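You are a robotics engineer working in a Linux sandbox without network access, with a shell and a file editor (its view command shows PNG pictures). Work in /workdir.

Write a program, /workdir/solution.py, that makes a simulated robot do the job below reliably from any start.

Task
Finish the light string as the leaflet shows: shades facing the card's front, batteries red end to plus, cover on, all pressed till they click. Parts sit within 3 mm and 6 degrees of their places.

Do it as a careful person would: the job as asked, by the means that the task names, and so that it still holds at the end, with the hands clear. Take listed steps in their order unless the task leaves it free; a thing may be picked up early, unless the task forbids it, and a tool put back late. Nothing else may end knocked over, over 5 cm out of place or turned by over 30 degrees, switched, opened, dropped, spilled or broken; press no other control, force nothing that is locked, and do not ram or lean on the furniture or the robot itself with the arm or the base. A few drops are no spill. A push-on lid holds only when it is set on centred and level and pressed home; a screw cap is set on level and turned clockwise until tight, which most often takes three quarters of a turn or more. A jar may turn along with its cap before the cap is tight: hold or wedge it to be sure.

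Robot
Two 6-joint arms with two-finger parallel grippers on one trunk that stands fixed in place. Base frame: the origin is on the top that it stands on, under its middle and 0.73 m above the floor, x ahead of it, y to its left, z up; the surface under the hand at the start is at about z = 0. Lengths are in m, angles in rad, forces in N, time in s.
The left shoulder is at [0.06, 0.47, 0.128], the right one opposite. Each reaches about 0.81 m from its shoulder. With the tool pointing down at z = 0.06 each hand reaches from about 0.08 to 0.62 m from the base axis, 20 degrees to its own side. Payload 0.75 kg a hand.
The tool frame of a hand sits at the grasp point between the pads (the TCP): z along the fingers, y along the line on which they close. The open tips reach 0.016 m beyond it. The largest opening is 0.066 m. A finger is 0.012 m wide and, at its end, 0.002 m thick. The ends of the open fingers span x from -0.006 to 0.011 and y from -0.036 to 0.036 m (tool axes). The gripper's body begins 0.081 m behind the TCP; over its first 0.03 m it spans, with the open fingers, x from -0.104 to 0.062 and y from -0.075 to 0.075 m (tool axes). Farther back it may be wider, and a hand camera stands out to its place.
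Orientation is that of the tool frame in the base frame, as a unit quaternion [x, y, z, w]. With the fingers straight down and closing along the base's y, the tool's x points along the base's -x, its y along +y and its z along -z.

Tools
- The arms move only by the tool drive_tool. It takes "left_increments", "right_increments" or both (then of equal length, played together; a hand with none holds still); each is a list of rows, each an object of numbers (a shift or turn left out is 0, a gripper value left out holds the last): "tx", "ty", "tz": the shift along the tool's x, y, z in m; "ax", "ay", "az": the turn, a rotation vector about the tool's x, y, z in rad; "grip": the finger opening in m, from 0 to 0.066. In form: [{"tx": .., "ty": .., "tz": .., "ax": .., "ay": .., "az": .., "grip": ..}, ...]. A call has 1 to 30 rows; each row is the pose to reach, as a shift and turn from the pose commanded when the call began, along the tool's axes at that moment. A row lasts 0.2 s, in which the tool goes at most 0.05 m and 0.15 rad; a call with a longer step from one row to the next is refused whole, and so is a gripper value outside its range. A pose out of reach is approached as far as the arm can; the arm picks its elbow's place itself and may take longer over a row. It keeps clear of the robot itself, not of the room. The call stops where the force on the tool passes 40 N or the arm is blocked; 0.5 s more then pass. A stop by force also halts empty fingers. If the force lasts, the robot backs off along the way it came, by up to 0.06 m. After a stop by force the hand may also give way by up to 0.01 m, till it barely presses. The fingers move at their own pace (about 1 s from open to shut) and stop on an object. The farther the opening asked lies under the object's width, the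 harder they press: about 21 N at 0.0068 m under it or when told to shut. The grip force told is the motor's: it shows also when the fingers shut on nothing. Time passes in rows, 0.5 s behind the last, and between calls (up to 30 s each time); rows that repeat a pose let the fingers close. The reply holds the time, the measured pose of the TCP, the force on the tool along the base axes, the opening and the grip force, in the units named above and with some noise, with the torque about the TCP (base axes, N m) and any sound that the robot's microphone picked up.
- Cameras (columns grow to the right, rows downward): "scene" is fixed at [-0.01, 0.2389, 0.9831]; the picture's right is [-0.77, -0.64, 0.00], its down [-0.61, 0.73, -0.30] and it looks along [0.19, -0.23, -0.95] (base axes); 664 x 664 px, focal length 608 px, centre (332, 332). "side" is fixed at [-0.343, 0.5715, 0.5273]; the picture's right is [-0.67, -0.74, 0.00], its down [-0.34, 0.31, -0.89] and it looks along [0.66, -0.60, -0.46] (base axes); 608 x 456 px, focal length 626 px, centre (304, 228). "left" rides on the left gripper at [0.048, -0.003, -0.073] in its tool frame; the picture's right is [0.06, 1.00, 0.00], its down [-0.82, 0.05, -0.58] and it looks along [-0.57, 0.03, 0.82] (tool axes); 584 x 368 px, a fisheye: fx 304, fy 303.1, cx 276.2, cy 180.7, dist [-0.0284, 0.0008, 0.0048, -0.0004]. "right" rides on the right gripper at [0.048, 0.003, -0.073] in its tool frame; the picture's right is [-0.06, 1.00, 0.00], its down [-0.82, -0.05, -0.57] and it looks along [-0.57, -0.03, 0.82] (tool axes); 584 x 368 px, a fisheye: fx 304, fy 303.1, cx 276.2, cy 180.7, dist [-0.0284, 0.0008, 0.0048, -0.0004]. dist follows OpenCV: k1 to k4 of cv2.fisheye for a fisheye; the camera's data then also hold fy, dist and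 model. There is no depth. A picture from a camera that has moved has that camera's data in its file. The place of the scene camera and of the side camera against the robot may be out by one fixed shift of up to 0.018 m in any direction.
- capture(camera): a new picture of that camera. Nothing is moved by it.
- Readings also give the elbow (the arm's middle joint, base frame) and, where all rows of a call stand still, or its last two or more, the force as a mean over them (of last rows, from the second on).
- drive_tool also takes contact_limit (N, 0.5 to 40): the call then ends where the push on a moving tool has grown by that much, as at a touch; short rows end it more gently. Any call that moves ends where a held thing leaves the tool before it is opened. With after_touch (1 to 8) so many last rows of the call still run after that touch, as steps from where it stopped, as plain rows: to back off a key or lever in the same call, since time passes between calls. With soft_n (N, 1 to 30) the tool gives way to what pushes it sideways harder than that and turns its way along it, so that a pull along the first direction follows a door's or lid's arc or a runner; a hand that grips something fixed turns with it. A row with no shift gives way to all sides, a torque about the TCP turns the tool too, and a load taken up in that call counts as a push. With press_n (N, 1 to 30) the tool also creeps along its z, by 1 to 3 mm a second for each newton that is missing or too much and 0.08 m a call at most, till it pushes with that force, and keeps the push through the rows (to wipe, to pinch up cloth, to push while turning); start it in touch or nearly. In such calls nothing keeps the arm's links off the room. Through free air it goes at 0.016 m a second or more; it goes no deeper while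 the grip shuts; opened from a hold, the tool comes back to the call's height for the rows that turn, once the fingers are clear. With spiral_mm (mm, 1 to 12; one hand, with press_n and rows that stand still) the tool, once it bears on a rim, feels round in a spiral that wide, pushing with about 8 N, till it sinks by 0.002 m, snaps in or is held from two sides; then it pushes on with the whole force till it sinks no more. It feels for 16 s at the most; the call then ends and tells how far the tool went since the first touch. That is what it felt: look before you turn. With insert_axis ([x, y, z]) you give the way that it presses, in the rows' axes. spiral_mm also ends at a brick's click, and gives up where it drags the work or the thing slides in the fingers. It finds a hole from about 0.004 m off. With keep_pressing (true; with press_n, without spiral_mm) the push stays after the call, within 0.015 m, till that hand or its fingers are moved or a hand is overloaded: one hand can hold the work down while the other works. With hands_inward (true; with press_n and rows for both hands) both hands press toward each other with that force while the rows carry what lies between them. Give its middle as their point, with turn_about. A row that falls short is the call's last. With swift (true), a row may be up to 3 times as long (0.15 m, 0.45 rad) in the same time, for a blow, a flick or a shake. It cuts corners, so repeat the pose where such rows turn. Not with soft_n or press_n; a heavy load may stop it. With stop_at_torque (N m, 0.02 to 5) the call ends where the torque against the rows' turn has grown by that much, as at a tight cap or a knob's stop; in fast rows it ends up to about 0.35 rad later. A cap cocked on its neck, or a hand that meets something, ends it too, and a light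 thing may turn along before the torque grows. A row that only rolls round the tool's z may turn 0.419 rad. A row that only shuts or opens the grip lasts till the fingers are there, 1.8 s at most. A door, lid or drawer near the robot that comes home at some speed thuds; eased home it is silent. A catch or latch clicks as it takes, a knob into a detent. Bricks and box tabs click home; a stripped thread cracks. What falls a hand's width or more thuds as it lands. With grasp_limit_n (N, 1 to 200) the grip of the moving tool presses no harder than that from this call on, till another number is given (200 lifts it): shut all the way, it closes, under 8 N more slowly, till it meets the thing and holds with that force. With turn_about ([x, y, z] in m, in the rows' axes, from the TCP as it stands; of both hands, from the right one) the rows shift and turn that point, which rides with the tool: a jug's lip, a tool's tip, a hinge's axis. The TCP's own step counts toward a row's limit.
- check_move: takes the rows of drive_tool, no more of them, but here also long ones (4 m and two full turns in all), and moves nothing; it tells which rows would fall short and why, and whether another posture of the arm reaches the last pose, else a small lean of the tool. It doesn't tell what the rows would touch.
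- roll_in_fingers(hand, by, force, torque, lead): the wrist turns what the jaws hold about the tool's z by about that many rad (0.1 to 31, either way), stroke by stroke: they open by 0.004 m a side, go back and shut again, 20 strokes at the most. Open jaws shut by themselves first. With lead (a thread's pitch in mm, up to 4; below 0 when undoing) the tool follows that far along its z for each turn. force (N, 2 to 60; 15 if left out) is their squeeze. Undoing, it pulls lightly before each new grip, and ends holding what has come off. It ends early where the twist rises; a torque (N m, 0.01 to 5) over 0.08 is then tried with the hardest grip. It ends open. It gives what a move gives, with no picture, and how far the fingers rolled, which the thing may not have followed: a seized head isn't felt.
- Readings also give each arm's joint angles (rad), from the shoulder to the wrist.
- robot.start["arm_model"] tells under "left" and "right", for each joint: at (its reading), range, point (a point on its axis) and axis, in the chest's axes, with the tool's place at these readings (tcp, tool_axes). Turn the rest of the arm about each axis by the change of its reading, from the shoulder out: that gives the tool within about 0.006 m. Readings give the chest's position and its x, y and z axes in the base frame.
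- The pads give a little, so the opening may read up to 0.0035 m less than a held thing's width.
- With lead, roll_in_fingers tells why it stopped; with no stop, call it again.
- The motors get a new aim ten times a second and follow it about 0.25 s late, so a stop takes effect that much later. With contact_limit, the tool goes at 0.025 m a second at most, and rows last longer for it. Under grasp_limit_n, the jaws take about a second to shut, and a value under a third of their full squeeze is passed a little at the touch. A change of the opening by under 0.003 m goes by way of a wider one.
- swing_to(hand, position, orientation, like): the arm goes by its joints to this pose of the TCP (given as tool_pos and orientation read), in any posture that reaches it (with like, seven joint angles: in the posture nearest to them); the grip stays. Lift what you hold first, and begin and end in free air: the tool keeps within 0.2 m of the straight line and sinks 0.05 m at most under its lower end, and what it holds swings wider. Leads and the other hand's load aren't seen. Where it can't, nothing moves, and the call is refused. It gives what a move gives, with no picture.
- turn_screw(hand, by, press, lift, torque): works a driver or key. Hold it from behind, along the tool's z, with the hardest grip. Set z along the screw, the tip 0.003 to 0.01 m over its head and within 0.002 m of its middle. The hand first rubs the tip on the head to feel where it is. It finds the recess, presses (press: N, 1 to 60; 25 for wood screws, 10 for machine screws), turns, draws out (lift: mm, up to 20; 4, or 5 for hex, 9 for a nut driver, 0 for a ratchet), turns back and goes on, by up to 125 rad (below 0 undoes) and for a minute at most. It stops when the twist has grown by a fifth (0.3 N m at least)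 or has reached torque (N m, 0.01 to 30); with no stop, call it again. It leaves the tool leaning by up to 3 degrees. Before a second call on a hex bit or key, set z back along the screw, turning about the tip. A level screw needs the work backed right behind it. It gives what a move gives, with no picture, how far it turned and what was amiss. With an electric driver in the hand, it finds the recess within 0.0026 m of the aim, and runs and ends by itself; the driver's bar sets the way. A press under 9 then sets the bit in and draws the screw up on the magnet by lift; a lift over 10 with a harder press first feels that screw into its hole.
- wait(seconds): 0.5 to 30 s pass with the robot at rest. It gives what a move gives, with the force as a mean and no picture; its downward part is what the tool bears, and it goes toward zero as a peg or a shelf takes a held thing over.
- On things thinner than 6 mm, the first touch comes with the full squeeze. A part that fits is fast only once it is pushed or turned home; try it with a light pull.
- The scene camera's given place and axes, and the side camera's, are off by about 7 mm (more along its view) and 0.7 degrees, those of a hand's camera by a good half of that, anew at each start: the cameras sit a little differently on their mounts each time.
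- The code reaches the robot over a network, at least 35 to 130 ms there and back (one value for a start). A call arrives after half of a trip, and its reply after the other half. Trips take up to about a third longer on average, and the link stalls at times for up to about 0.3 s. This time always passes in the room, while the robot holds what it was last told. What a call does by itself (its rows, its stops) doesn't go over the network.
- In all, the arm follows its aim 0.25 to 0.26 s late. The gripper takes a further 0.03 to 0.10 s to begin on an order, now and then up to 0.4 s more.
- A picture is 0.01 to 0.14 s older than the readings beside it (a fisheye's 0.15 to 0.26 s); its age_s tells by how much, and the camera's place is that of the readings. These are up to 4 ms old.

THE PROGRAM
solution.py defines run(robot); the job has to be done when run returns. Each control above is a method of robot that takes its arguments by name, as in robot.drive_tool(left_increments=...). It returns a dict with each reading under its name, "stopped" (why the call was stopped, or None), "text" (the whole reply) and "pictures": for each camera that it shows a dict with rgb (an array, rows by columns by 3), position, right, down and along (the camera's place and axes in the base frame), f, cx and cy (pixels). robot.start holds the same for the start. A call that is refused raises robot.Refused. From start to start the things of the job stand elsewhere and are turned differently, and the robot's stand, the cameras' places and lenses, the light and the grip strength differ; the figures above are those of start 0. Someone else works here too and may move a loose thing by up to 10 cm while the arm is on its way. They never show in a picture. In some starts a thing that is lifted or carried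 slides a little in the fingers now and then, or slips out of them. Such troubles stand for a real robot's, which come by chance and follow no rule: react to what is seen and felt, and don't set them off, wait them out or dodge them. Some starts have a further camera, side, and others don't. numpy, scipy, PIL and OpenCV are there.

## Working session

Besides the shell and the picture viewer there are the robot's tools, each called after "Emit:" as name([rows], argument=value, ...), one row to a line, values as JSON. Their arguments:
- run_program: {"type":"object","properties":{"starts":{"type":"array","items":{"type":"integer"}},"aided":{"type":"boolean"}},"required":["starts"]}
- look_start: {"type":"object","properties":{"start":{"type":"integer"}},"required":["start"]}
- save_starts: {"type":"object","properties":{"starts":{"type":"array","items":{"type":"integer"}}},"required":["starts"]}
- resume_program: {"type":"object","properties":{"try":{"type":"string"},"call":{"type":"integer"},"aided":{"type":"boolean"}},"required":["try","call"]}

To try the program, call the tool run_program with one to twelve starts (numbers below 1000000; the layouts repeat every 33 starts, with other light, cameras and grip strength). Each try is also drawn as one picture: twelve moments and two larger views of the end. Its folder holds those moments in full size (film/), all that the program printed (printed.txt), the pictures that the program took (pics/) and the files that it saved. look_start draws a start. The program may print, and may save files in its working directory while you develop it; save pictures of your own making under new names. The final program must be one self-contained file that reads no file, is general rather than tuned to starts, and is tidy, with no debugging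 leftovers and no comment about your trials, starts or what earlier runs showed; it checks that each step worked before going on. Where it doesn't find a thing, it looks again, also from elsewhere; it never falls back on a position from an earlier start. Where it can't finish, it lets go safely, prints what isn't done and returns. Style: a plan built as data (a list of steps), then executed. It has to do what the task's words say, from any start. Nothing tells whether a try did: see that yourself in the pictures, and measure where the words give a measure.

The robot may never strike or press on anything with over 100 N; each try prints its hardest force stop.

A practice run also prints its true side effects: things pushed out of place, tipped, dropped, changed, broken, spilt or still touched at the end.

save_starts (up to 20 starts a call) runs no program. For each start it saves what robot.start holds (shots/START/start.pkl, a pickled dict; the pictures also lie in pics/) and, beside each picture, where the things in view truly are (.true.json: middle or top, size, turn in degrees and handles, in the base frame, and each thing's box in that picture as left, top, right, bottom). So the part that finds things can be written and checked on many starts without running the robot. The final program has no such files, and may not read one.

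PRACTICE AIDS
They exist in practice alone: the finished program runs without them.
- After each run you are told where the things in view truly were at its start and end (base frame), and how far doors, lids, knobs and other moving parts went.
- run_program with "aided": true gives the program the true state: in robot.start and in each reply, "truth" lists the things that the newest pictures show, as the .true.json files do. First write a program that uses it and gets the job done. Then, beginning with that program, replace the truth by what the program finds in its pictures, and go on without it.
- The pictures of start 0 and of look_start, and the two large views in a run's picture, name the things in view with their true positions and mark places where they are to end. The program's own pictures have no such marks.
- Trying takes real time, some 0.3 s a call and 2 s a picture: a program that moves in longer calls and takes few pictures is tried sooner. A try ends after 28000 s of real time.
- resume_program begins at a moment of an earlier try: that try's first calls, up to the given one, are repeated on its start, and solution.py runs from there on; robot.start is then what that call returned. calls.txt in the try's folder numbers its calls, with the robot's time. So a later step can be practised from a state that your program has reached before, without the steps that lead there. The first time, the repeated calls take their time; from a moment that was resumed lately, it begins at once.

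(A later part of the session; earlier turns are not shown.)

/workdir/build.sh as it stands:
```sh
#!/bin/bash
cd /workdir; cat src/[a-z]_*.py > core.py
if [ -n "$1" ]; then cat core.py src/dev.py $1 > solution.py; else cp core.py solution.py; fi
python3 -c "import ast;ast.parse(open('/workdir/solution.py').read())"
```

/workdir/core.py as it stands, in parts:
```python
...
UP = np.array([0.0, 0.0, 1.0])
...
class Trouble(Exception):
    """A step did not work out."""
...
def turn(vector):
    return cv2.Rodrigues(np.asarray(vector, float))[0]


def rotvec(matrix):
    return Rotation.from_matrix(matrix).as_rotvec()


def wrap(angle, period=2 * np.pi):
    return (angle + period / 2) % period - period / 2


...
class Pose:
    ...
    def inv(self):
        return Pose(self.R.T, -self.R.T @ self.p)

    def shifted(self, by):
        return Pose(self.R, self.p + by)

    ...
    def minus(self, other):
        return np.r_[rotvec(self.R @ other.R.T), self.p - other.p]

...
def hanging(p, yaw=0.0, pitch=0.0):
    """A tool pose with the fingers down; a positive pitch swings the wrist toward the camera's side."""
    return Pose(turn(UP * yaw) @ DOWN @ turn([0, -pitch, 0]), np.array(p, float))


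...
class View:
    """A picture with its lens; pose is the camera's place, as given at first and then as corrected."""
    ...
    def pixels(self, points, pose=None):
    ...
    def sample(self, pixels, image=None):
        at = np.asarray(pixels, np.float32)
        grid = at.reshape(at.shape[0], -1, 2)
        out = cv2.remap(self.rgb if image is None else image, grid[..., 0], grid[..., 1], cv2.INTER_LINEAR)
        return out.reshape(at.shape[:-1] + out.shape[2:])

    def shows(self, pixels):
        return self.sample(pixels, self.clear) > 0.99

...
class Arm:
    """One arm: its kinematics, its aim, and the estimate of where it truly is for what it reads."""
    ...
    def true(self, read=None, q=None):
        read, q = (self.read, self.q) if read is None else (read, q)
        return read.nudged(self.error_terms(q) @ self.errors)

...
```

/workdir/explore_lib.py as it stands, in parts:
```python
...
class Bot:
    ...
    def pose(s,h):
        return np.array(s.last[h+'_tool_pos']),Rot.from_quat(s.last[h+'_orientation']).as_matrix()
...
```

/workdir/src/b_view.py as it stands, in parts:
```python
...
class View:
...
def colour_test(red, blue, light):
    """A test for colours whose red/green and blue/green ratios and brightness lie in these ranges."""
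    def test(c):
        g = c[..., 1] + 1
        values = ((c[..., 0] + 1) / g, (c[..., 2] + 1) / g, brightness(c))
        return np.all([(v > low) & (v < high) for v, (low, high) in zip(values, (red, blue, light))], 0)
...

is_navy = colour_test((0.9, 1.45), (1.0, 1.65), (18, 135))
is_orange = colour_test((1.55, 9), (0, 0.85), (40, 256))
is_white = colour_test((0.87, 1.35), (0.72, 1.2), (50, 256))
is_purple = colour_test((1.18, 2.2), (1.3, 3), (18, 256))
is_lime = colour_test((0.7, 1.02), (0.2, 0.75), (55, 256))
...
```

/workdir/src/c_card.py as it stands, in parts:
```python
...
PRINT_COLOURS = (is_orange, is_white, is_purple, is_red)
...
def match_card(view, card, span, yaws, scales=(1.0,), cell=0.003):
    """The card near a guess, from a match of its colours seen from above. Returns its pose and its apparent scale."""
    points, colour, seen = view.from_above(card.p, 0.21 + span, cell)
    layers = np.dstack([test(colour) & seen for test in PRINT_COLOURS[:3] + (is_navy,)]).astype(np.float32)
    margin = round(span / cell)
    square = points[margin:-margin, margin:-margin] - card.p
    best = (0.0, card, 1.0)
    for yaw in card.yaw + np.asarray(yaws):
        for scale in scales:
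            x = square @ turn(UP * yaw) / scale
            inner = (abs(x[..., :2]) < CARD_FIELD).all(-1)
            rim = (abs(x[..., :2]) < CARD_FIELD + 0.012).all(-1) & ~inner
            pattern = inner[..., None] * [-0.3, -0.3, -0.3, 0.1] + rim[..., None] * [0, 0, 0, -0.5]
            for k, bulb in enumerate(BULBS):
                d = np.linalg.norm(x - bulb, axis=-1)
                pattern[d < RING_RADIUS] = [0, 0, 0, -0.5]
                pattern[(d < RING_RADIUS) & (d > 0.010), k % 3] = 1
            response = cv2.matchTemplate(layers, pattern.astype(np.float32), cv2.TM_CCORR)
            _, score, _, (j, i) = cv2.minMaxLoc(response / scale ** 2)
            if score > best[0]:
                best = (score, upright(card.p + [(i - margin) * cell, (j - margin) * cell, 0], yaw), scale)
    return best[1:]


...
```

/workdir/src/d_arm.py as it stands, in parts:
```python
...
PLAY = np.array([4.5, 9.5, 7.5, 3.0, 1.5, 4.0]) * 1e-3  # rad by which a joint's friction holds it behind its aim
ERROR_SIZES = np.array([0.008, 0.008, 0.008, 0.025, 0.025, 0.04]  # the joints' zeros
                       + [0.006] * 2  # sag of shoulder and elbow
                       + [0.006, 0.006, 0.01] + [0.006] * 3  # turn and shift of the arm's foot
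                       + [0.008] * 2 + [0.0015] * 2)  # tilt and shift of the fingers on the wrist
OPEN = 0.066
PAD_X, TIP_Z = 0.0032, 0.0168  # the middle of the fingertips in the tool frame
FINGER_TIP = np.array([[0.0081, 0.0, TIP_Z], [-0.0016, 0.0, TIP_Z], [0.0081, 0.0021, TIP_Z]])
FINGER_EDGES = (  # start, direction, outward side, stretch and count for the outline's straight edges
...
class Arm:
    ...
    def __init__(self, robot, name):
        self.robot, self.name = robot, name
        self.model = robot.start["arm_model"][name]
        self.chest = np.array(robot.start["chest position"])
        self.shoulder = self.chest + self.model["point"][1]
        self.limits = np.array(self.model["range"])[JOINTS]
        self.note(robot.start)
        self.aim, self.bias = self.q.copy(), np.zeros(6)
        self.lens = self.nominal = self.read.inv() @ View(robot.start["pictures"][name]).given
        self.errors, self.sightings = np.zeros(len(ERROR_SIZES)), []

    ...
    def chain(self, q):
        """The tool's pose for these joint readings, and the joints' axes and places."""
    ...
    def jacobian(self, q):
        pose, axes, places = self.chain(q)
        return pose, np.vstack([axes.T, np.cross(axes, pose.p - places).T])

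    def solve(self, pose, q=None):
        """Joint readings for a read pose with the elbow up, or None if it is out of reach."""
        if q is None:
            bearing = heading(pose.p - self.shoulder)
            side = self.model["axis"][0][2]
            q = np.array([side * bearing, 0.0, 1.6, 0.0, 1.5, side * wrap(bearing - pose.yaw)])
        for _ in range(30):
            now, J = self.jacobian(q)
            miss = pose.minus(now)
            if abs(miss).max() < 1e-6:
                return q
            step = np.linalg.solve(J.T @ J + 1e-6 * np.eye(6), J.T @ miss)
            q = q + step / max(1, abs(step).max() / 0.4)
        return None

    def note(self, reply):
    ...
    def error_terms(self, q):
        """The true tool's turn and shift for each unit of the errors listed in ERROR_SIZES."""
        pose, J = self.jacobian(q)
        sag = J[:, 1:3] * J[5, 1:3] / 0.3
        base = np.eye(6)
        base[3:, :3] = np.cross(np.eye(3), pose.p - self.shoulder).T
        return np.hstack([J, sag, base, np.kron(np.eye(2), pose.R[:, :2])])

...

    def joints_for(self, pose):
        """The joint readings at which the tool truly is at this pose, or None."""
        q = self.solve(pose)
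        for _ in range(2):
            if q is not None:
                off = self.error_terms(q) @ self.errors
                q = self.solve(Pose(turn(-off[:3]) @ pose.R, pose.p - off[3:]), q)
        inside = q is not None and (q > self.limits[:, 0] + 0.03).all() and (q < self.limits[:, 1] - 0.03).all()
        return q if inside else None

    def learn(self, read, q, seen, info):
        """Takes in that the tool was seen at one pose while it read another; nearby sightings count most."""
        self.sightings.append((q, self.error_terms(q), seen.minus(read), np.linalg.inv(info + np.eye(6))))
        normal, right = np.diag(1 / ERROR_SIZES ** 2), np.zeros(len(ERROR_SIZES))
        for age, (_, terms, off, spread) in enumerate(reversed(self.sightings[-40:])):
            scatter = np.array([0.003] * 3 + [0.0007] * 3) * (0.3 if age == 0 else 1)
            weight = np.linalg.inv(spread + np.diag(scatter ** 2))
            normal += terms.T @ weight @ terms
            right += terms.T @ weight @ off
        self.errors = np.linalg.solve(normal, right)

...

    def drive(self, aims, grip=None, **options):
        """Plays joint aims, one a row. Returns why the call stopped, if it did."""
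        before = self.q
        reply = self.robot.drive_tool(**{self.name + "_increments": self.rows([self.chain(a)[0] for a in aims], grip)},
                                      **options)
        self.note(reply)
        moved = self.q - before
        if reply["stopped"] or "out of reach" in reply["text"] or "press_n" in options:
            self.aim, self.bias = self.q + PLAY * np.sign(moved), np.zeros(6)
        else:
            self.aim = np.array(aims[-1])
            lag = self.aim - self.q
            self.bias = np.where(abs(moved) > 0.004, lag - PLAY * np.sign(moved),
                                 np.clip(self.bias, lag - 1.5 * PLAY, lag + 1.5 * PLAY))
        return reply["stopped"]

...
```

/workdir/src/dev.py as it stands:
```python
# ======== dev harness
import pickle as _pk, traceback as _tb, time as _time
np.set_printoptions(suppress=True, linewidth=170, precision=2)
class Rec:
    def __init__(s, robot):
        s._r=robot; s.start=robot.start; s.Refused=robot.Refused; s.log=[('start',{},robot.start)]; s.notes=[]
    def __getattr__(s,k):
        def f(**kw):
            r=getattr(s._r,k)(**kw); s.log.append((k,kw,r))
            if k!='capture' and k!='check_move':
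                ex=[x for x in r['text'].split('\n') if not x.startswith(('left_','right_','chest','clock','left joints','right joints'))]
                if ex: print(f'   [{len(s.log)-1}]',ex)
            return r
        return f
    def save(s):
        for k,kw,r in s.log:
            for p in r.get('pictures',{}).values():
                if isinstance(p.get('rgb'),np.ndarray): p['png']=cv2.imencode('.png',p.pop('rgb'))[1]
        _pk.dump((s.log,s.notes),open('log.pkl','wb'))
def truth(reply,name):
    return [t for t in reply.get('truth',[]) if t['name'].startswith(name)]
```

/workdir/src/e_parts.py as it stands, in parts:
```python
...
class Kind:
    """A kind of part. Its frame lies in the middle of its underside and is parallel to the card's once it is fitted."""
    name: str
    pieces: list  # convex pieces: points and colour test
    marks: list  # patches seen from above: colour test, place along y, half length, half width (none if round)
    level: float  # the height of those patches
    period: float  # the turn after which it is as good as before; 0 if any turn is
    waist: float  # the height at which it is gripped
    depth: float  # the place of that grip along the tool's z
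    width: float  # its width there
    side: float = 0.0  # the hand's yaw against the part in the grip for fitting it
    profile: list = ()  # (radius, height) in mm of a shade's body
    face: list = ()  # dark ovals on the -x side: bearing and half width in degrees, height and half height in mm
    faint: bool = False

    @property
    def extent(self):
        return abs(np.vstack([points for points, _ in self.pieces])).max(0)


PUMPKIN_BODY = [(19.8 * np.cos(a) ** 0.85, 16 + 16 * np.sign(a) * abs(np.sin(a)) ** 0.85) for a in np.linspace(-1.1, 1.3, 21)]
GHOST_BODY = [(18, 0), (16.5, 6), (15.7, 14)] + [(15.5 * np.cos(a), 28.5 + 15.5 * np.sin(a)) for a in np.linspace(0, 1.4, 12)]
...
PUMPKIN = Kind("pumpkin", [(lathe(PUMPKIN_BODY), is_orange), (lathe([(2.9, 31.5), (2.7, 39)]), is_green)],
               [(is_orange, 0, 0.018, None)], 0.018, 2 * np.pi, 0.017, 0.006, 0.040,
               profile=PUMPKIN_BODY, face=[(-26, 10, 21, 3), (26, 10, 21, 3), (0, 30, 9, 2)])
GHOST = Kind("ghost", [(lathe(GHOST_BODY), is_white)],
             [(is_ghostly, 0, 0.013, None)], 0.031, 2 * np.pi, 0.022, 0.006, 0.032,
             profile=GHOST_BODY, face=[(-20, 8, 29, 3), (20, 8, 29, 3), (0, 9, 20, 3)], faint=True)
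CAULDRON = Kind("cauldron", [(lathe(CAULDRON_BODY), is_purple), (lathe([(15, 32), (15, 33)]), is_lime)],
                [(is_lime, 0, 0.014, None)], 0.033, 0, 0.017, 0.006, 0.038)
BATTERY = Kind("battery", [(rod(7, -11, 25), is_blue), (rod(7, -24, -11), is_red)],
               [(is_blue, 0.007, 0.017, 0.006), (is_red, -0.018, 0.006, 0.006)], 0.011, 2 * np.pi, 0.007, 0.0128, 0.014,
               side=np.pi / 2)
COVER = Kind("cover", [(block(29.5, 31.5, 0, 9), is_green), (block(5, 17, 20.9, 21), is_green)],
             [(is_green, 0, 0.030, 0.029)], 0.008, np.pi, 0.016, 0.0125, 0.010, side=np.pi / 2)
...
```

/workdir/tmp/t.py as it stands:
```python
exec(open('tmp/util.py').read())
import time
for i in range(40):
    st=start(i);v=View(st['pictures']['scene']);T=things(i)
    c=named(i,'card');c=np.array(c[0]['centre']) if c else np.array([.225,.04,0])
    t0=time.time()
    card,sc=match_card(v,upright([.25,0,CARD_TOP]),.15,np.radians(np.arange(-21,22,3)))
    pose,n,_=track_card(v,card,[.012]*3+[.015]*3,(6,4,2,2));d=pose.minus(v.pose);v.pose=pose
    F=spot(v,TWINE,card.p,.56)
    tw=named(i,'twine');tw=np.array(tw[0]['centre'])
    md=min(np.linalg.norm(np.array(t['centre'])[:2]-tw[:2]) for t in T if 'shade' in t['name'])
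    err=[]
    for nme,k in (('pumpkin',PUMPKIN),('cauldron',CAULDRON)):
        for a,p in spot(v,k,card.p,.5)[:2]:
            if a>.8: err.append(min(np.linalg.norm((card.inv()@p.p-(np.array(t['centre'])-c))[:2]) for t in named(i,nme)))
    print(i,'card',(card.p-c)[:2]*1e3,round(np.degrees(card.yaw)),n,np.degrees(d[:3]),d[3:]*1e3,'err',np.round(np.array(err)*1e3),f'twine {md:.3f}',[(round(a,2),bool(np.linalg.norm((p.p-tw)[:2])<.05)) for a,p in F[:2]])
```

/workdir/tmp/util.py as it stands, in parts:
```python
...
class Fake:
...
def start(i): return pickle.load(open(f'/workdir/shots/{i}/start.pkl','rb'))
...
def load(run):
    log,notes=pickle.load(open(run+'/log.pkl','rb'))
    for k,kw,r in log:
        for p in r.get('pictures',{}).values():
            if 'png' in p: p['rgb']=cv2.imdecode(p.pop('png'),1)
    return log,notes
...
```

```bash
cd /workdir; sed -i 's/is_white = colour_test((0.87, 1.35), (0.72, 1.2), (50, 256))/is_white = colour_test((0.87, 1.35), (0.72, 1.05), (50, 256))/; s/is_navy = colour_test((0.9, 1.45), (1.0, 1.65)/is_navy = colour_test((0.9, 1.45), (1.03, 1.65)/' src/b_view.py; ./build.sh; python3 tmp/t.py | cut -c1-125
```

```text
0 card [ 8. 13.] 0 435 [ 0.05 -0.86 -0.31] [-16.04   3.57   3.73] err [2. 1. 1. 2.] twine 0.145 [(0.89, True), (0.44, False)]
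1 card [ 2. -7.] 0 371 [0.17 1.7  0.15] [29.54 -2.62 -4.67] err [1. 1. 2. 1.] twine 0.145 [(0.88, True), (0.41, False)]
2 card [5. 7.] 0 534 [-0.26 -0.6   1.12] [ -2.43  -1.57 -13.6 ] err [3. 4. 3. 4.] twine 0.139 [(0.58, True), (0.55, True)]
3 card [-4. -2.] 0 468 [-0.3  -1.    0.21] [-18.36   6.29 -13.2 ] err [2. 3. 2.] twine 0.162 [(0.61, True), (0.49, False)]
4 card [5. 2.] 0 494 [-0.09 -0.45 -0.3 ] [ -2.74   2.71 -12.71] err [2. 2. 2.] twine 0.117 [(0.91, True), (0.4, False)]
5 card [ 8. 10.] 0 363 [-0.41 -0.56  0.09] [ -6.04   8.91 -12.05] err [1. 2. 2.] twine 0.118 [(0.7, True), (0.43, False)]
6 card [13. -8.] 0 492 [ 0.02 -0.52  0.12] [-9.54  0.17 -1.89] err [4. 2. 1.] twine 0.082 [(0.75, True), (0.45, False)]
7 card [-10.  15.] 0 505 [ 0.02 -0.84 -0.44] [-14.91   3.53 -11.08] err [2. 0. 2. 3.] twine 0.125 [(0.58, True), (0.56, True)
8 card [11. -8.] 0 539 [ 0.18 -0.45 -0.23] [-5.01 -2.49 -8.4 ] err [2. 1. 2.] twine 0.111 [(0.85, True), (0.47, False)]
9 card [  4. -16.] 0 546 [ 0.73 -0.24 -0.16] [  0.92 -14.1   -9.83] err [2. 2. 2. 1.] twine 0.110 [(0.65, True), (0.48, False
10 card [14. -2.] 0 530 [-0.22 -0.35 -0.1 ] [-4.52  3.95 -6.8 ] err [2. 1. 2.] twine 0.229 [(0.73, True), (0.46, False)]
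11 card [-1. -2.] 0 461 [-0.18 -1.08  0.56] [-12.52  -0.26 -21.16] err [2. 2. 3.] twine 0.095 [(0.76, True), (0.44, False)]
12 card [13.  5.] 0 323 [-0.14 -0.32 -0.07] [ -6.15   5.46 -11.03] err [1. 3. 2. 1.] twine 0.092 [(0.72, True), (0.44, False)
13 card [-25.  60.] 0 5 [ 0.16  0.11 -0.21] [-1.98  3.73  0.78] err [50. 49. 53.] twine 0.167 [(0.95, True), (0.44, False)]
14 card [17. 13.] 0 428 [-0.77 -0.6   0.2 ] [ -6.03  16.66 -12.68] err [4. 2. 4. 4.] twine 0.095 [(0.6, True), (0.55, True)]
15 card [7. 2.] 0 427 [ 0.31 -1.31 -0.02] [-20.43  -5.91 -16.88] err [4. 1. 1. 2.] twine 0.184 [(0.81, True), (0.44, False)]
16 card [8. 8.] 0 450 [-0.62 -1.7   0.31] [-29.22  11.65 -16.04] err [2. 2. 3. 3.] twine 0.129 [(0.68, True), (0.41, False)]
17 card [2. 9.] 0 504 [-0.07 -0.86  0.1 ] [-14.22   1.67  -2.56] err [2. 6. 1. 3.] twine 0.209 [(0.82, True), (0.44, False)]
18 card [ 25. -40.] 0 10 [-0.7  -0.23  0.73] [ 21.32  35.93 -70.83] err [38. 81. 41. 45.] twine 0.154 [(0.63, True), (0.38, F
19 card [13.  5.] 0 457 [ 0.29 -1.03  0.24] [-18.25  -7.78 -12.91] err [1. 1. 1.] twine 0.130 [(0.88, True), (0.45, False)]
20 card [13. 11.] 0 437 [-0.13 -0.39 -0.14] [-10.02   3.22  -3.68] err [1. 2. 0.] twine 0.093 [(0.43, False), (0.4, False)]
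21 card [-7. -8.] 0 515 [-0.02 -0.73 -0.11] [-15.4    1.85   0.51] err [1. 5. 3. 1.] twine 0.125 [(0.89, True), (0.46, False)
22 card [-10.  20.] 0 397 [-0.41 -1.4  -0.22] [-24.84   6.72  -7.35] err [2. 6. 2. 1.] twine 0.188 [(0.68, True), (0.49, Fals
23 card [-7.  2.] 0 496 [-0.33 -0.95  0.23] [-15.97   5.9   -4.32] err [3. 4. 1. 2.] twine 0.108 [(0.73, True), (0.5, False)]
24 card [-13.  13.] 0 449 [-0.21 -1.95 -0.45] [-34.7    5.81  -2.71] err [2. 1. 1. 1.] twine 0.144 [(0.86, True), (0.47, Fals
25 card [  5. -13.] 0 512 [ 0.78 -1.04  0.61] [-21.89 -16.96   0.63] err [3. 2. 3.] twine 0.110 [(0.78, True), (0.46, False)]
26 card [-25.  10.] 0 13 [-0.45  0.22  4.66] [  6.39   3.65 -50.1 ] err [26. 35. 28.] twine 0.143 [(0.88, False), (0.46, Fals
27 card [-25. -40.] 0 9 [ 0.07  0.25 -0.98] [ 15.53  18.19 -57.62] err [52. 68. 42. 34.] twine 0.150 [(0.58, True), (0.57, Tr
28 card [ 8. -5.] 0 479 [-0.04 -0.72  0.  ] [-10.24   1.96 -12.38] err [3. 1. 2. 2.] twine 0.112 [(0.62, True), (0.48, False)
29 card [-7. 10.] 0 477 [ 0.05 -0.91 -0.51] [-15.2    4.19 -13.05] err [2. 3. 2.] twine 0.110 [(0.67, True), (0.47, False)]
30 card [-25.  10.] 0 21 [ 0.19 -0.19  0.14] [ 6.77  2.55 14.69] err [50. 60. 50.] twine 0.102 [(0.45, False), (0.41, False)]
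31 card [ 7. 38.] 0 239 [-0.49  0.46 -0.25] [10.76 13.17 -7.96] err [0. 1. 1. 1.] twine 0.141 [(0.78, True), (0.49, False)]
32 card [-10.   7.] 0 552 [-0.32 -1.13  0.1 ] [-18.14   3.8   -8.53] err [3. 2. 2.] twine 0.107 [(0.86, True), (0.46, False)]
33 card [14. 25.] 0 534 [-0.62 -0.32 -0.78] [  0.38  15.78 -14.27] err [1. 1. 2. 3.] twine 0.145 [(0.88, True), (0.48, False)
34 card [-7.  2.] 0 470 [-0.05 -1.75  0.18] [-28.58   0.34 -22.01] err [3. 1. 4.] twine 0.145 [(0.72, True), (0.51, False)]
35 card [-22.   4.] 0 542 [-0.17 -0.86 -0.1 ] [-20.89   4.34  -5.14] err [2. 2. 1.] twine 0.137 [(0.46, False), (0.43, True)]
36 card [11.  1.] 0 532 [ 0.01 -0.09  0.08] [  6.26   0.84 -22.39] err [2. 3. 2. 2.] twine 0.162 [(0.79, True), (0.48, False)
37 card [ 2. -4.] 0 490 [ 0.64 -0.72 -0.18] [-10.62 -11.45 -15.53] err [2. 2. 1.] twine 0.117 [(0.85, True), (0.55, False)]
38 card [ -1. -11.] 0 536 [-0.15 -1.12  0.53] [ -8.96  -0.17 -30.08] err [3. 1. 2. 2.] twine 0.118 [(0.63, True), (0.46, Fals
39 card [-5. -8.] 0 394 [ 0.14 -0.38 -0.33] [ -5.82  -1.98 -21.98] err [0. 2. 1.] twine 0.083 [(0.47, False), (0.3, False)]
```

```bash
cd /workdir; cat > tmp/t2.py <<'E'
exec(open('tmp/util.py').read())
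R=[]
for i in range(40):
    st=start(i)
    for cam,p in st['pictures'].items():
        v=View(p)
        for t in json.load(open(glob.glob(f'shots/{i}/pics/*{cam}*.true.json')[0]))['things']:
            if 'card' in t['name'] and cam in ('scene','side') or 'card' in t['name']:
                c=np.array(t['centre'])
                g=np.stack(np.meshgrid(np.linspace(-.035,.035,15),np.linspace(-.08,.15,30),[0]),-1).reshape(-1,3)+[c[0],c[1],.01]
                u=v.pixels(g);col=v.sample(u)[v.shows(u)]+1
                col=col[(col[:,2]>.9*col[:,1])&(col[:,0]>1.0*col[:,1])&(col.max(1)<110)&(col.max(1)>38)]
                if len(col)>100: m=np.median(col,0);R.append((i,cam,np.median(col[:,0]/col[:,1]),np.median(col[:,2]/col[:,1]),m.max()))
A=np.array([r[2:] for r in R]);print(len(A));print(np.percentile(A,[0,5,25,50,75,95,100],axis=0))
print([ (r[0],r[1],round(float(r[2]),2),round(float(r[3]),2),int(r[4])) for r in R if r[0] in(13,18,26,27,30)])
E
python3 tmp/t2.py
```

```text
124
[[ 1.01  1.03 46.46]
 [ 1.06  1.07 50.27]
 [ 1.09  1.11 57.27]
 [ 1.12  1.14 62.18]
 [ 1.15  1.18 67.39]
 [ 1.18  1.22 79.67]
 [ 1.23  1.26 93.19]]
[(13, 'scene', 1.08, 1.08, 60), (13, 'right', 1.18, 1.06, 66), (13, 'left', 1.15, 1.11, 51), (13, 'side', 1.14, 1.18, 49), (18, 'scene', 1.12, 1.07, 68), (18, 'side', 1.16, 1.16, 54), (26, 'scene', 1.21, 1.03, 84), (26, 'right', 1.15, 1.07, 77), (26, 'side', 1.12, 1.16, 65), (27, 'scene', 1.15, 1.06, 64), (27, 'side', 1.18, 1.1, 64), (30, 'scene', 1.1, 1.06, 69), (30, 'right', 1.12, 1.09, 61), (30, 'left', 1.14, 1.13, 60), (30, 'side', 1.18, 1.18, 51)]
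```

```bash
cd /workdir; sed -i 's/(0.72, 1.05), (50, 256))/(0.72, 1.08), (50, 256))/; s/is_navy = colour_test((0.9, 1.45), (1.03, 1.65)/is_navy = colour_test((0.9, 1.45), (0.97, 1.65)/' src/b_view.py
python3 - <<'E'
s=open('/workdir/src/c_card.py').read()
s=s.replace('''    layers = np.dstack([test(colour) & seen for test in PRINT_COLOURS[:3] + (is_navy,)]).astype(np.float32)
''','''    dark = is_navy(colour)
    layers = np.dstack([test(colour) & seen & ~dark for test in PRINT_COLOURS[:3]] + [dark & seen]).astype(np.float32)
''')
open('/workdir/src/c_card.py','w').write(s)
s=open('/workdir/src/b_view.py').read()
s=s.replace("is_purple = colour_test((1.18, 2.2), (1.3, 3), (18, 256))","is_purple = colour_test((1.15, 2.2), (1.32, 3), (18, 256))").replace("(0.97, 1.65), (18, 135)","(0.97, 1.42), (15, 135)")
open('/workdir/src/b_view.py','w').write(s)
E
./build.sh; python3 tmp/t.py | awk '{print $1,$3,$4,$5,$6,$7}' | tr '\n' ';'
```

```text
0 [ 8. 13.] 0 457;1 [ 2. -7.] 0 396;2 [5. 7.] 0 556 [-0.27;3 [-7. -2.] 0 501 [-0.3;4 [5. 2.] 0 520 [-0.11;5 [ 8. 10.] 0 375;6 [13. -8.] 0 522 [;7 [-10. 15.] 0 537 [;8 [11. -8.] 0 561 [;9 [ 4. -16.] 0 563;10 [14. -2.] 0 556 [-0.23;11 [-1. -2.] 0 490 [-0.17;12 [16. 5.] 0 368 [-0.1;13 [-25. 60.] 0 4 [-0.17;14 [17. 13.] 0 459 [-0.79;15 [7. 2.] 0 464 [;16 [8. 8.] 0 491 [-0.64;17 [2. 9.] 0 530 [-0.06;18 [ 1. 11.] 0 391;19 [13. 5.] 0 469 [;20 [13. 11.] 0 456 [-0.13;21 [-7. -8.] 0 546 [-0.;22 [-10. 20.] 0 425 [-0.38;23 [-7. 2.] 0 519 [-0.34;24 [-13. 13.] 0 492 [-0.23;25 [ 5. -13.] 0 547;26 [-7. -8.] 0 519 [-0.02;27 [-4. 8.] 0 470 [-0.18;28 [ 8. -5.] 0 511;29 [-7. 10.] 0 497 [;30 [-25. 10.] 0 21 [;31 [ 7. 35.] 0 294;32 [-10. 7.] 0 567 [-0.34;33 [14. 22.] 0 555 [-0.61;34 [-7. 2.] 0 515 [-0.03;35 [-22. 4.] 0 562 [-0.17;36 [11. 1.] 0 550 [;37 [ 2.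 -4.] 0 516;38 [ -1. -11.] 0 566;39 [-5. -8.] 0 413 [;
```

```bash
cd /workdir; python3 - <<'E'
s=open('src/e_parts.py').read()
i=s.index('TWINE = ');j=s.index('\n',i)
s=s[:i]+'KINDS = (PUMPKIN, GHOST, CAULDRON, BATTERY, COVER)'+s[j:]
s=s.replace('''    @property
    def extent(self):
        return abs(np.vstack([points for points, _ in self.pieces])).max(0)
''','''    def __post_init__(self):
        self.cloud = np.vstack([points for points, _ in self.pieces])
        self.extent = abs(self.cloud).max(0)

    def grasp(self, yaw=0.0, pitch=0.0):
        """The tool's pose in the part's frame; with no yaw and pitch it is the grip for fitting the part."""
        tool = hanging(UP * self.waist, self.side + yaw, pitch)
        return tool.shifted(-tool.R @ [PAD_X, 0, self.depth])
''')
open('src/e_parts.py','w').write(s)

s=open('src/d_arm.py').read()
s=s.replace("+ [0.006, 0.006, 0.01] + [0.006] * 3  # turn and shift of the arm's foot","+ [0.006, 0.006, 0.02] + [0.02, 0.02, 0.006]  # turn and shift of the arm's foot")
s=s.replace('''        self.sightings.append((q, self.error_terms(q), seen.minus(read), np.linalg.inv(info + np.eye(6))))
        normal, right = np.diag(1 / ERROR_SIZES ** 2), np.zeros(len(ERROR_SIZES))
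        for age, (_, terms, off, spread) in enumerate(reversed(self.sightings[-40:])):
            scatter = np.array([0.003] * 3 + [0.0007] * 3) * (0.3 if age == 0 else 1)
''','''        self.sightings.append((q, self.error_terms(q), seen.minus(read), np.linalg.inv(info + np.eye(6))))
        normal, right = np.diag(1 / ERROR_SIZES ** 2), np.zeros(len(ERROR_SIZES))
        for age, (then, terms, off, spread) in enumerate(reversed(self.sightings)):
            scatter = np.array([0.003] * 3 + [0.0007] * 3) * (0.3 + min(2 * np.linalg.norm(then - q), 1) + 0.1 * age)
''')
s=s.replace('''    def joints_for(self, pose):''','''    @property
    def foot(self):
        """Where the arm stands on the table."""
        return (self.shoulder + self.errors[11:14]) * [1, 1, 0]

    def joints_for(self, pose):''')
i=s.index('    def drive(self');
s=s[:i]+'''    def drive(self, aims, grip=None, touching=False):
        """Plays joint aims, one a row, and learns in free air how far the joints sag. Raises Trouble at a stop."""
        before = self.q
        rows = self.rows([self.chain(aim)[0] for aim in aims], grip)
        reply = self.robot.drive_tool(**{self.name + "_increments": rows})
        self.note(reply)
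        moved = self.q - before
        if reply["stopped"] or "out of reach" in reply["text"]:
            self.aim, self.bias = self.q.copy(), np.zeros(6)
            raise Trouble(f"the {self.name} hand was stopped: {reply['stopped'] or 'out of reach'}")
        self.aim = np.array(aims[-1])
        if not touching:
            lag = self.aim - self.q
            self.bias = np.where(abs(moved) > 0.004, lag - PLAY * np.sign(moved),
                                 np.clip(self.bias, lag - 1.5 * PLAY, lag + 1.5 * PLAY))

    def lead(self, q, start=None):
        """The aim that brings the joints to rest at q, past their friction."""
        way = q - (self.q if start is None else start)
        return q + self.bias + PLAY * np.clip(way / 0.001, -1, 1)

    def path(self, start, goal, pace=0.035):
        """Joint readings along a straight line of the tool, which turns the way its wrist allows; or None."""
        a, b = self.chain(start)[0], self.chain(goal)[0]
        swing = self.sense * ((goal[0] - goal[5]) - (start[0] - start[5]))
        tilt = rotvec(turn(-UP * swing) @ b.R @ a.R.T)
        count = int(np.ceil(max(np.linalg.norm(b.p - a.p) / pace, (abs(swing) + np.linalg.norm(tilt)) / 0.125, 1)))
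        path = [start]
        for s in np.arange(1, count + 1) / count:
            q = self.solve(Pose(turn(UP * swing * s) @ turn(tilt * s) @ a.R, a.p + s * (b.p - a.p)), path[-1])
            if q is None or (q < self.limits[:, 0]).any() or (q > self.limits[:, 1]).any():
                return None
            path.append(q)
        return path

    def follow(self, path, grip=None):
        for first in range(0, len(path) - 1, 24):
            part = path[first:first + 25]
            self.drive([self.lead(b, a) for a, b in zip(part, part[1:])], grip)

    def go(self, pose, grip=None, pace=0.025, tolerance=None):
        """Moves the true tool straight to a pose; with a tolerance (m), corrects until it rests that near."""
        goal = self.joints_for(pose)
        path = None if goal is None else self.path(self.q, goal, pace)
        if path is None:
            raise Trouble(f"the {self.name} hand does not reach {np.round(pose.p, 3)}")
        self.follow(path, grip)
        if tolerance:
            self.settle(goal, tolerance)

    def tip_jacobian(self):
        J = self.jacobian(self.q)[1]
        J[3:] += np.cross(J[:3].T, self.read.R[:, 2] * TIP_Z).T
        return J

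    def settle(self, goal, tolerance, tries=6):
        """Corrects the fingertips' place, leaving stiff joints alone where the wrist can make up for them."""
        weights = np.array([0.04, 0.04, 0.06, 1, 1, 0.4]) / tolerance
        for _ in range(tries):
            A = self.tip_jacobian() * weights[:, None]
            miss = A @ (goal - self.q)
            if np.linalg.norm(miss) < 1:
                break
            for free in ([4], [3, 4], [3, 4, 5], [0, 3, 4, 5], [0, 1, 3, 4, 5], [0, 2, 3, 4, 5], range(6)):
                step = np.zeros(6)
                step[free] = np.linalg.lstsq(A[:, free], miss, rcond=None)[0]
                if np.linalg.norm(A @ step - miss) < 0.7:
                    break
            self.drive([np.where(step != 0, self.lead(self.q + step), self.aim)])

    def lower(self, goal, force, light=None, step=0.002):
        """Steps down toward a pose, held in line by the wrist, until a snap is heard or the push reaches the force.

        Higher above the goal than light (m), a mere touch ends it. Returns whether it snapped, and the height left.
        """
        top = self.true().p[2] - goal.p[2]
        origin, start, rest = self.joints_for(goal.shifted(UP * top)), self.q, self.aim
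        trim, free, left = np.zeros(6), None, top
        for count, height in enumerate(np.arange(top - step, -0.035, -step)):
            way = self.joints_for(goal.shifted(UP * height)) - origin
            aim = np.where([0, 1, 1, 0, 1, 0], self.lead(start + way, start + way - 1e3 * way), rest + way)
            self.drive([aim + trim], touching=True)
            miss = goal @ [0, 0, TIP_Z] - self.true() @ [0, 0, TIP_Z]
            left = -miss[2]
            if count == 1:
                free = self.force[2]
            push = 0 if free is None else self.force[2] - free
            if self.snaps():
                return True, left
            if push > (TOUCH if light is not None and left > light else force):
                break
            if push < TOUCH and np.linalg.norm(miss[:2]) > 0.0004:
                trim[3:5] += 0.7 * np.linalg.solve(self.tip_jacobian()[3:5, 3:5], miss[:2])
                trim = trim.clip(-0.015, 0.015)
        return False, left

    def snaps(self):
        return sum(line.count("snap") + line.count("click") for line in self.reply["text"].splitlines()
                   if line.startswith("heard"))

    def ease(self):
        """Stops pushing, without moving."""
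        self.drive([self.q + self.bias], touching=True)

    def grip(self, width):
        self.drive([self.aim], width, touching=True)


'''
s=s.replace('''            side = self.model["axis"][0][2]
            q = np.array([side * bearing, 0.0, 1.6, 0.0, 1.5, side * wrap(bearing - pose.yaw)])''','''            q = np.array([self.sense * bearing, 0.0, 1.6, 0.0, 1.5, self.sense * wrap(bearing - pose.yaw)])''')
s=s.replace('''        self.limits = np''','''        self.sense = self.model["axis"][0][2]
        self.limits = np''')
s=s.replace("OPEN = 0.066\n","OPEN = 0.066\nTOUCH = 4.5  # N\n")
open('src/d_arm.py','w').write(s)
E
python3 - <<'E'
exec(open('/workdir/tmp/util.py').read())
st=start(1);print(st['arm_model']['left']['axis'][0],st['left_joint angles'],st['left_tool_pos'],st['arm_model']['left']['at'])
log,notes=load('/workdir/runs/009_start1');print(repr(log[147][2]['text'][-400:]))
E
```

```text
[0.0, 0.0, -1.0] [0.312, -0.019, 0.0, 1.422, -0.002, 1.759, 0.311] [0.3886, 0.364, 0.2794] [0.31241, -0.01885, 0.0, 1.42175, -0.0014, 1.75964, 0.31084]
"94\nright_grasp_force: 20.3\nright_joint angles: [1.052, 0.401, 0.0, 1.623, -0.042, 1.161, -0.52]\nright_elbow: [0.1411, -0.3201, 0.3809]\nright joints allow a turn about the tool's z of: [3.491, -2.443]\nchest position: [0.0001, 0.0001, 0.128]\nchest axes: [[1.0, 0.0, 0.0002], [0.0, 1.0, -0.0001], [-0.0002, 0.0001, 1.0]]\nheard: snap, snap\nhardest press of base, trunk or arm so far: 44 N\nstops so far: 2"
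```

```bash
cd /workdir; cat > tmp/t2.py <<'E'
exec(open('tmp/util.py').read())
log,notes=load('runs/009_start1')
a=Arm(Fake(log[0][2]),'right')
for n in notes[:22]:
    i=n[0];r=log[i-1][2];p=log[i][2]['pictures']['right']
    a.note(r);d=(View(p).given@a.nominal.inv()).minus(a.read)
    rows=log[i-1][1]['right_increments']
    print(i,len(rows),'age',p.get('age_s'),'clock',r['clock'],log[i][2].get('clock'),d[:3]*1e3,d[3:]*1e3)
E
python3 tmp/t2.py
```

```text
6 9 age 0.176 clock 7.7 None [-0.01 -1.92 -1.5 ] [ 0.7   0.53 -0.24]
8 13 age 0.183 clock 11.2 None [ 1.09 -0.02  2.38] [ 1.28  1.24 -0.03]
10 4 age 0.181 clock 12.6 None [2.18 0.49 1.2 ] [ 1.19  1.7  -0.02]
15 1 age 0.194 clock 16.2 None [ 2.57 -0.44 -0.13] [1.24 1.77 0.1 ]
22 1 age 0.183 clock 21.3 None [ 2.69 -1.94 -0.16] [ 1.12  1.53 -0.2 ]
24 1 age 0.181 clock 22.4 None [ 1.95 -1.86 -0.26] [ 1.06  1.41 -0.21]
26 2 age 0.19 clock 23.4 None [ 1.3  -0.03  0.07] [1.2  1.19 0.34]
28 5 age 0.178 clock 25.1 None [ 2.48 -1.78 -0.09] [ 1.32  1.7  -0.11]
35 1 age 0.175 clock 30.0 None [2.55 0.11 0.46] [1.   1.6  0.21]
57 1 age 0.171 clock 46.7 None [ 1.69  0.01 -1.12] [1.24 1.34 0.25]
60 2 age 0.197 clock 48.8 None [-1.72 -0.32  0.29] [1.14 1.25 0.67]
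64 1 age 0.19 clock 51.4 None [ 1.77  1.62 -2.12] [ 1.12  1.22 -0.04]
66 2 age 0.175 clock 52.5 None [ 2.36  0.28 -0.38] [ 1.3   1.69 -0.5 ]
71 1 age 0.198 clock 55.9 None [ 2.97 -0.   -0.19] [ 1.5   1.63 -0.08]
73 1 age 0.195 clock 57.2 None [ 2.16 -1.04 -0.58] [ 1.3   1.55 -0.34]
75 2 age 0.19 clock 58.3 None [ 2.13 -0.7  -1.48] [0.85 1.39 0.49]
77 5 age 0.178 clock 60.0 None [ 3.67 -1.58 -1.62] [ 1.15  1.62 -0.03]
80 1 age 0.19 clock 61.6 None [ 1.9  -0.54 -0.35] [ 1.05  1.35 -0.11]
101 1 age 0.185 clock 77.7 None [ 2.68 -0.68 -0.31] [ 1.15  1.35 -0.24]
104 2 age 0.175 clock 79.7 None [ 1.24  0.47 -0.19] [1.01 1.47 0.41]
107 7 age 0.181 clock 82.3 None [ 1.43 -0.28 -0.74] [ 1.3   1.64 -0.14]
114 1 age 0.185 clock 87.8 None [ 2.77  1.41 -0.61] [1.03 1.34 0.02]
```

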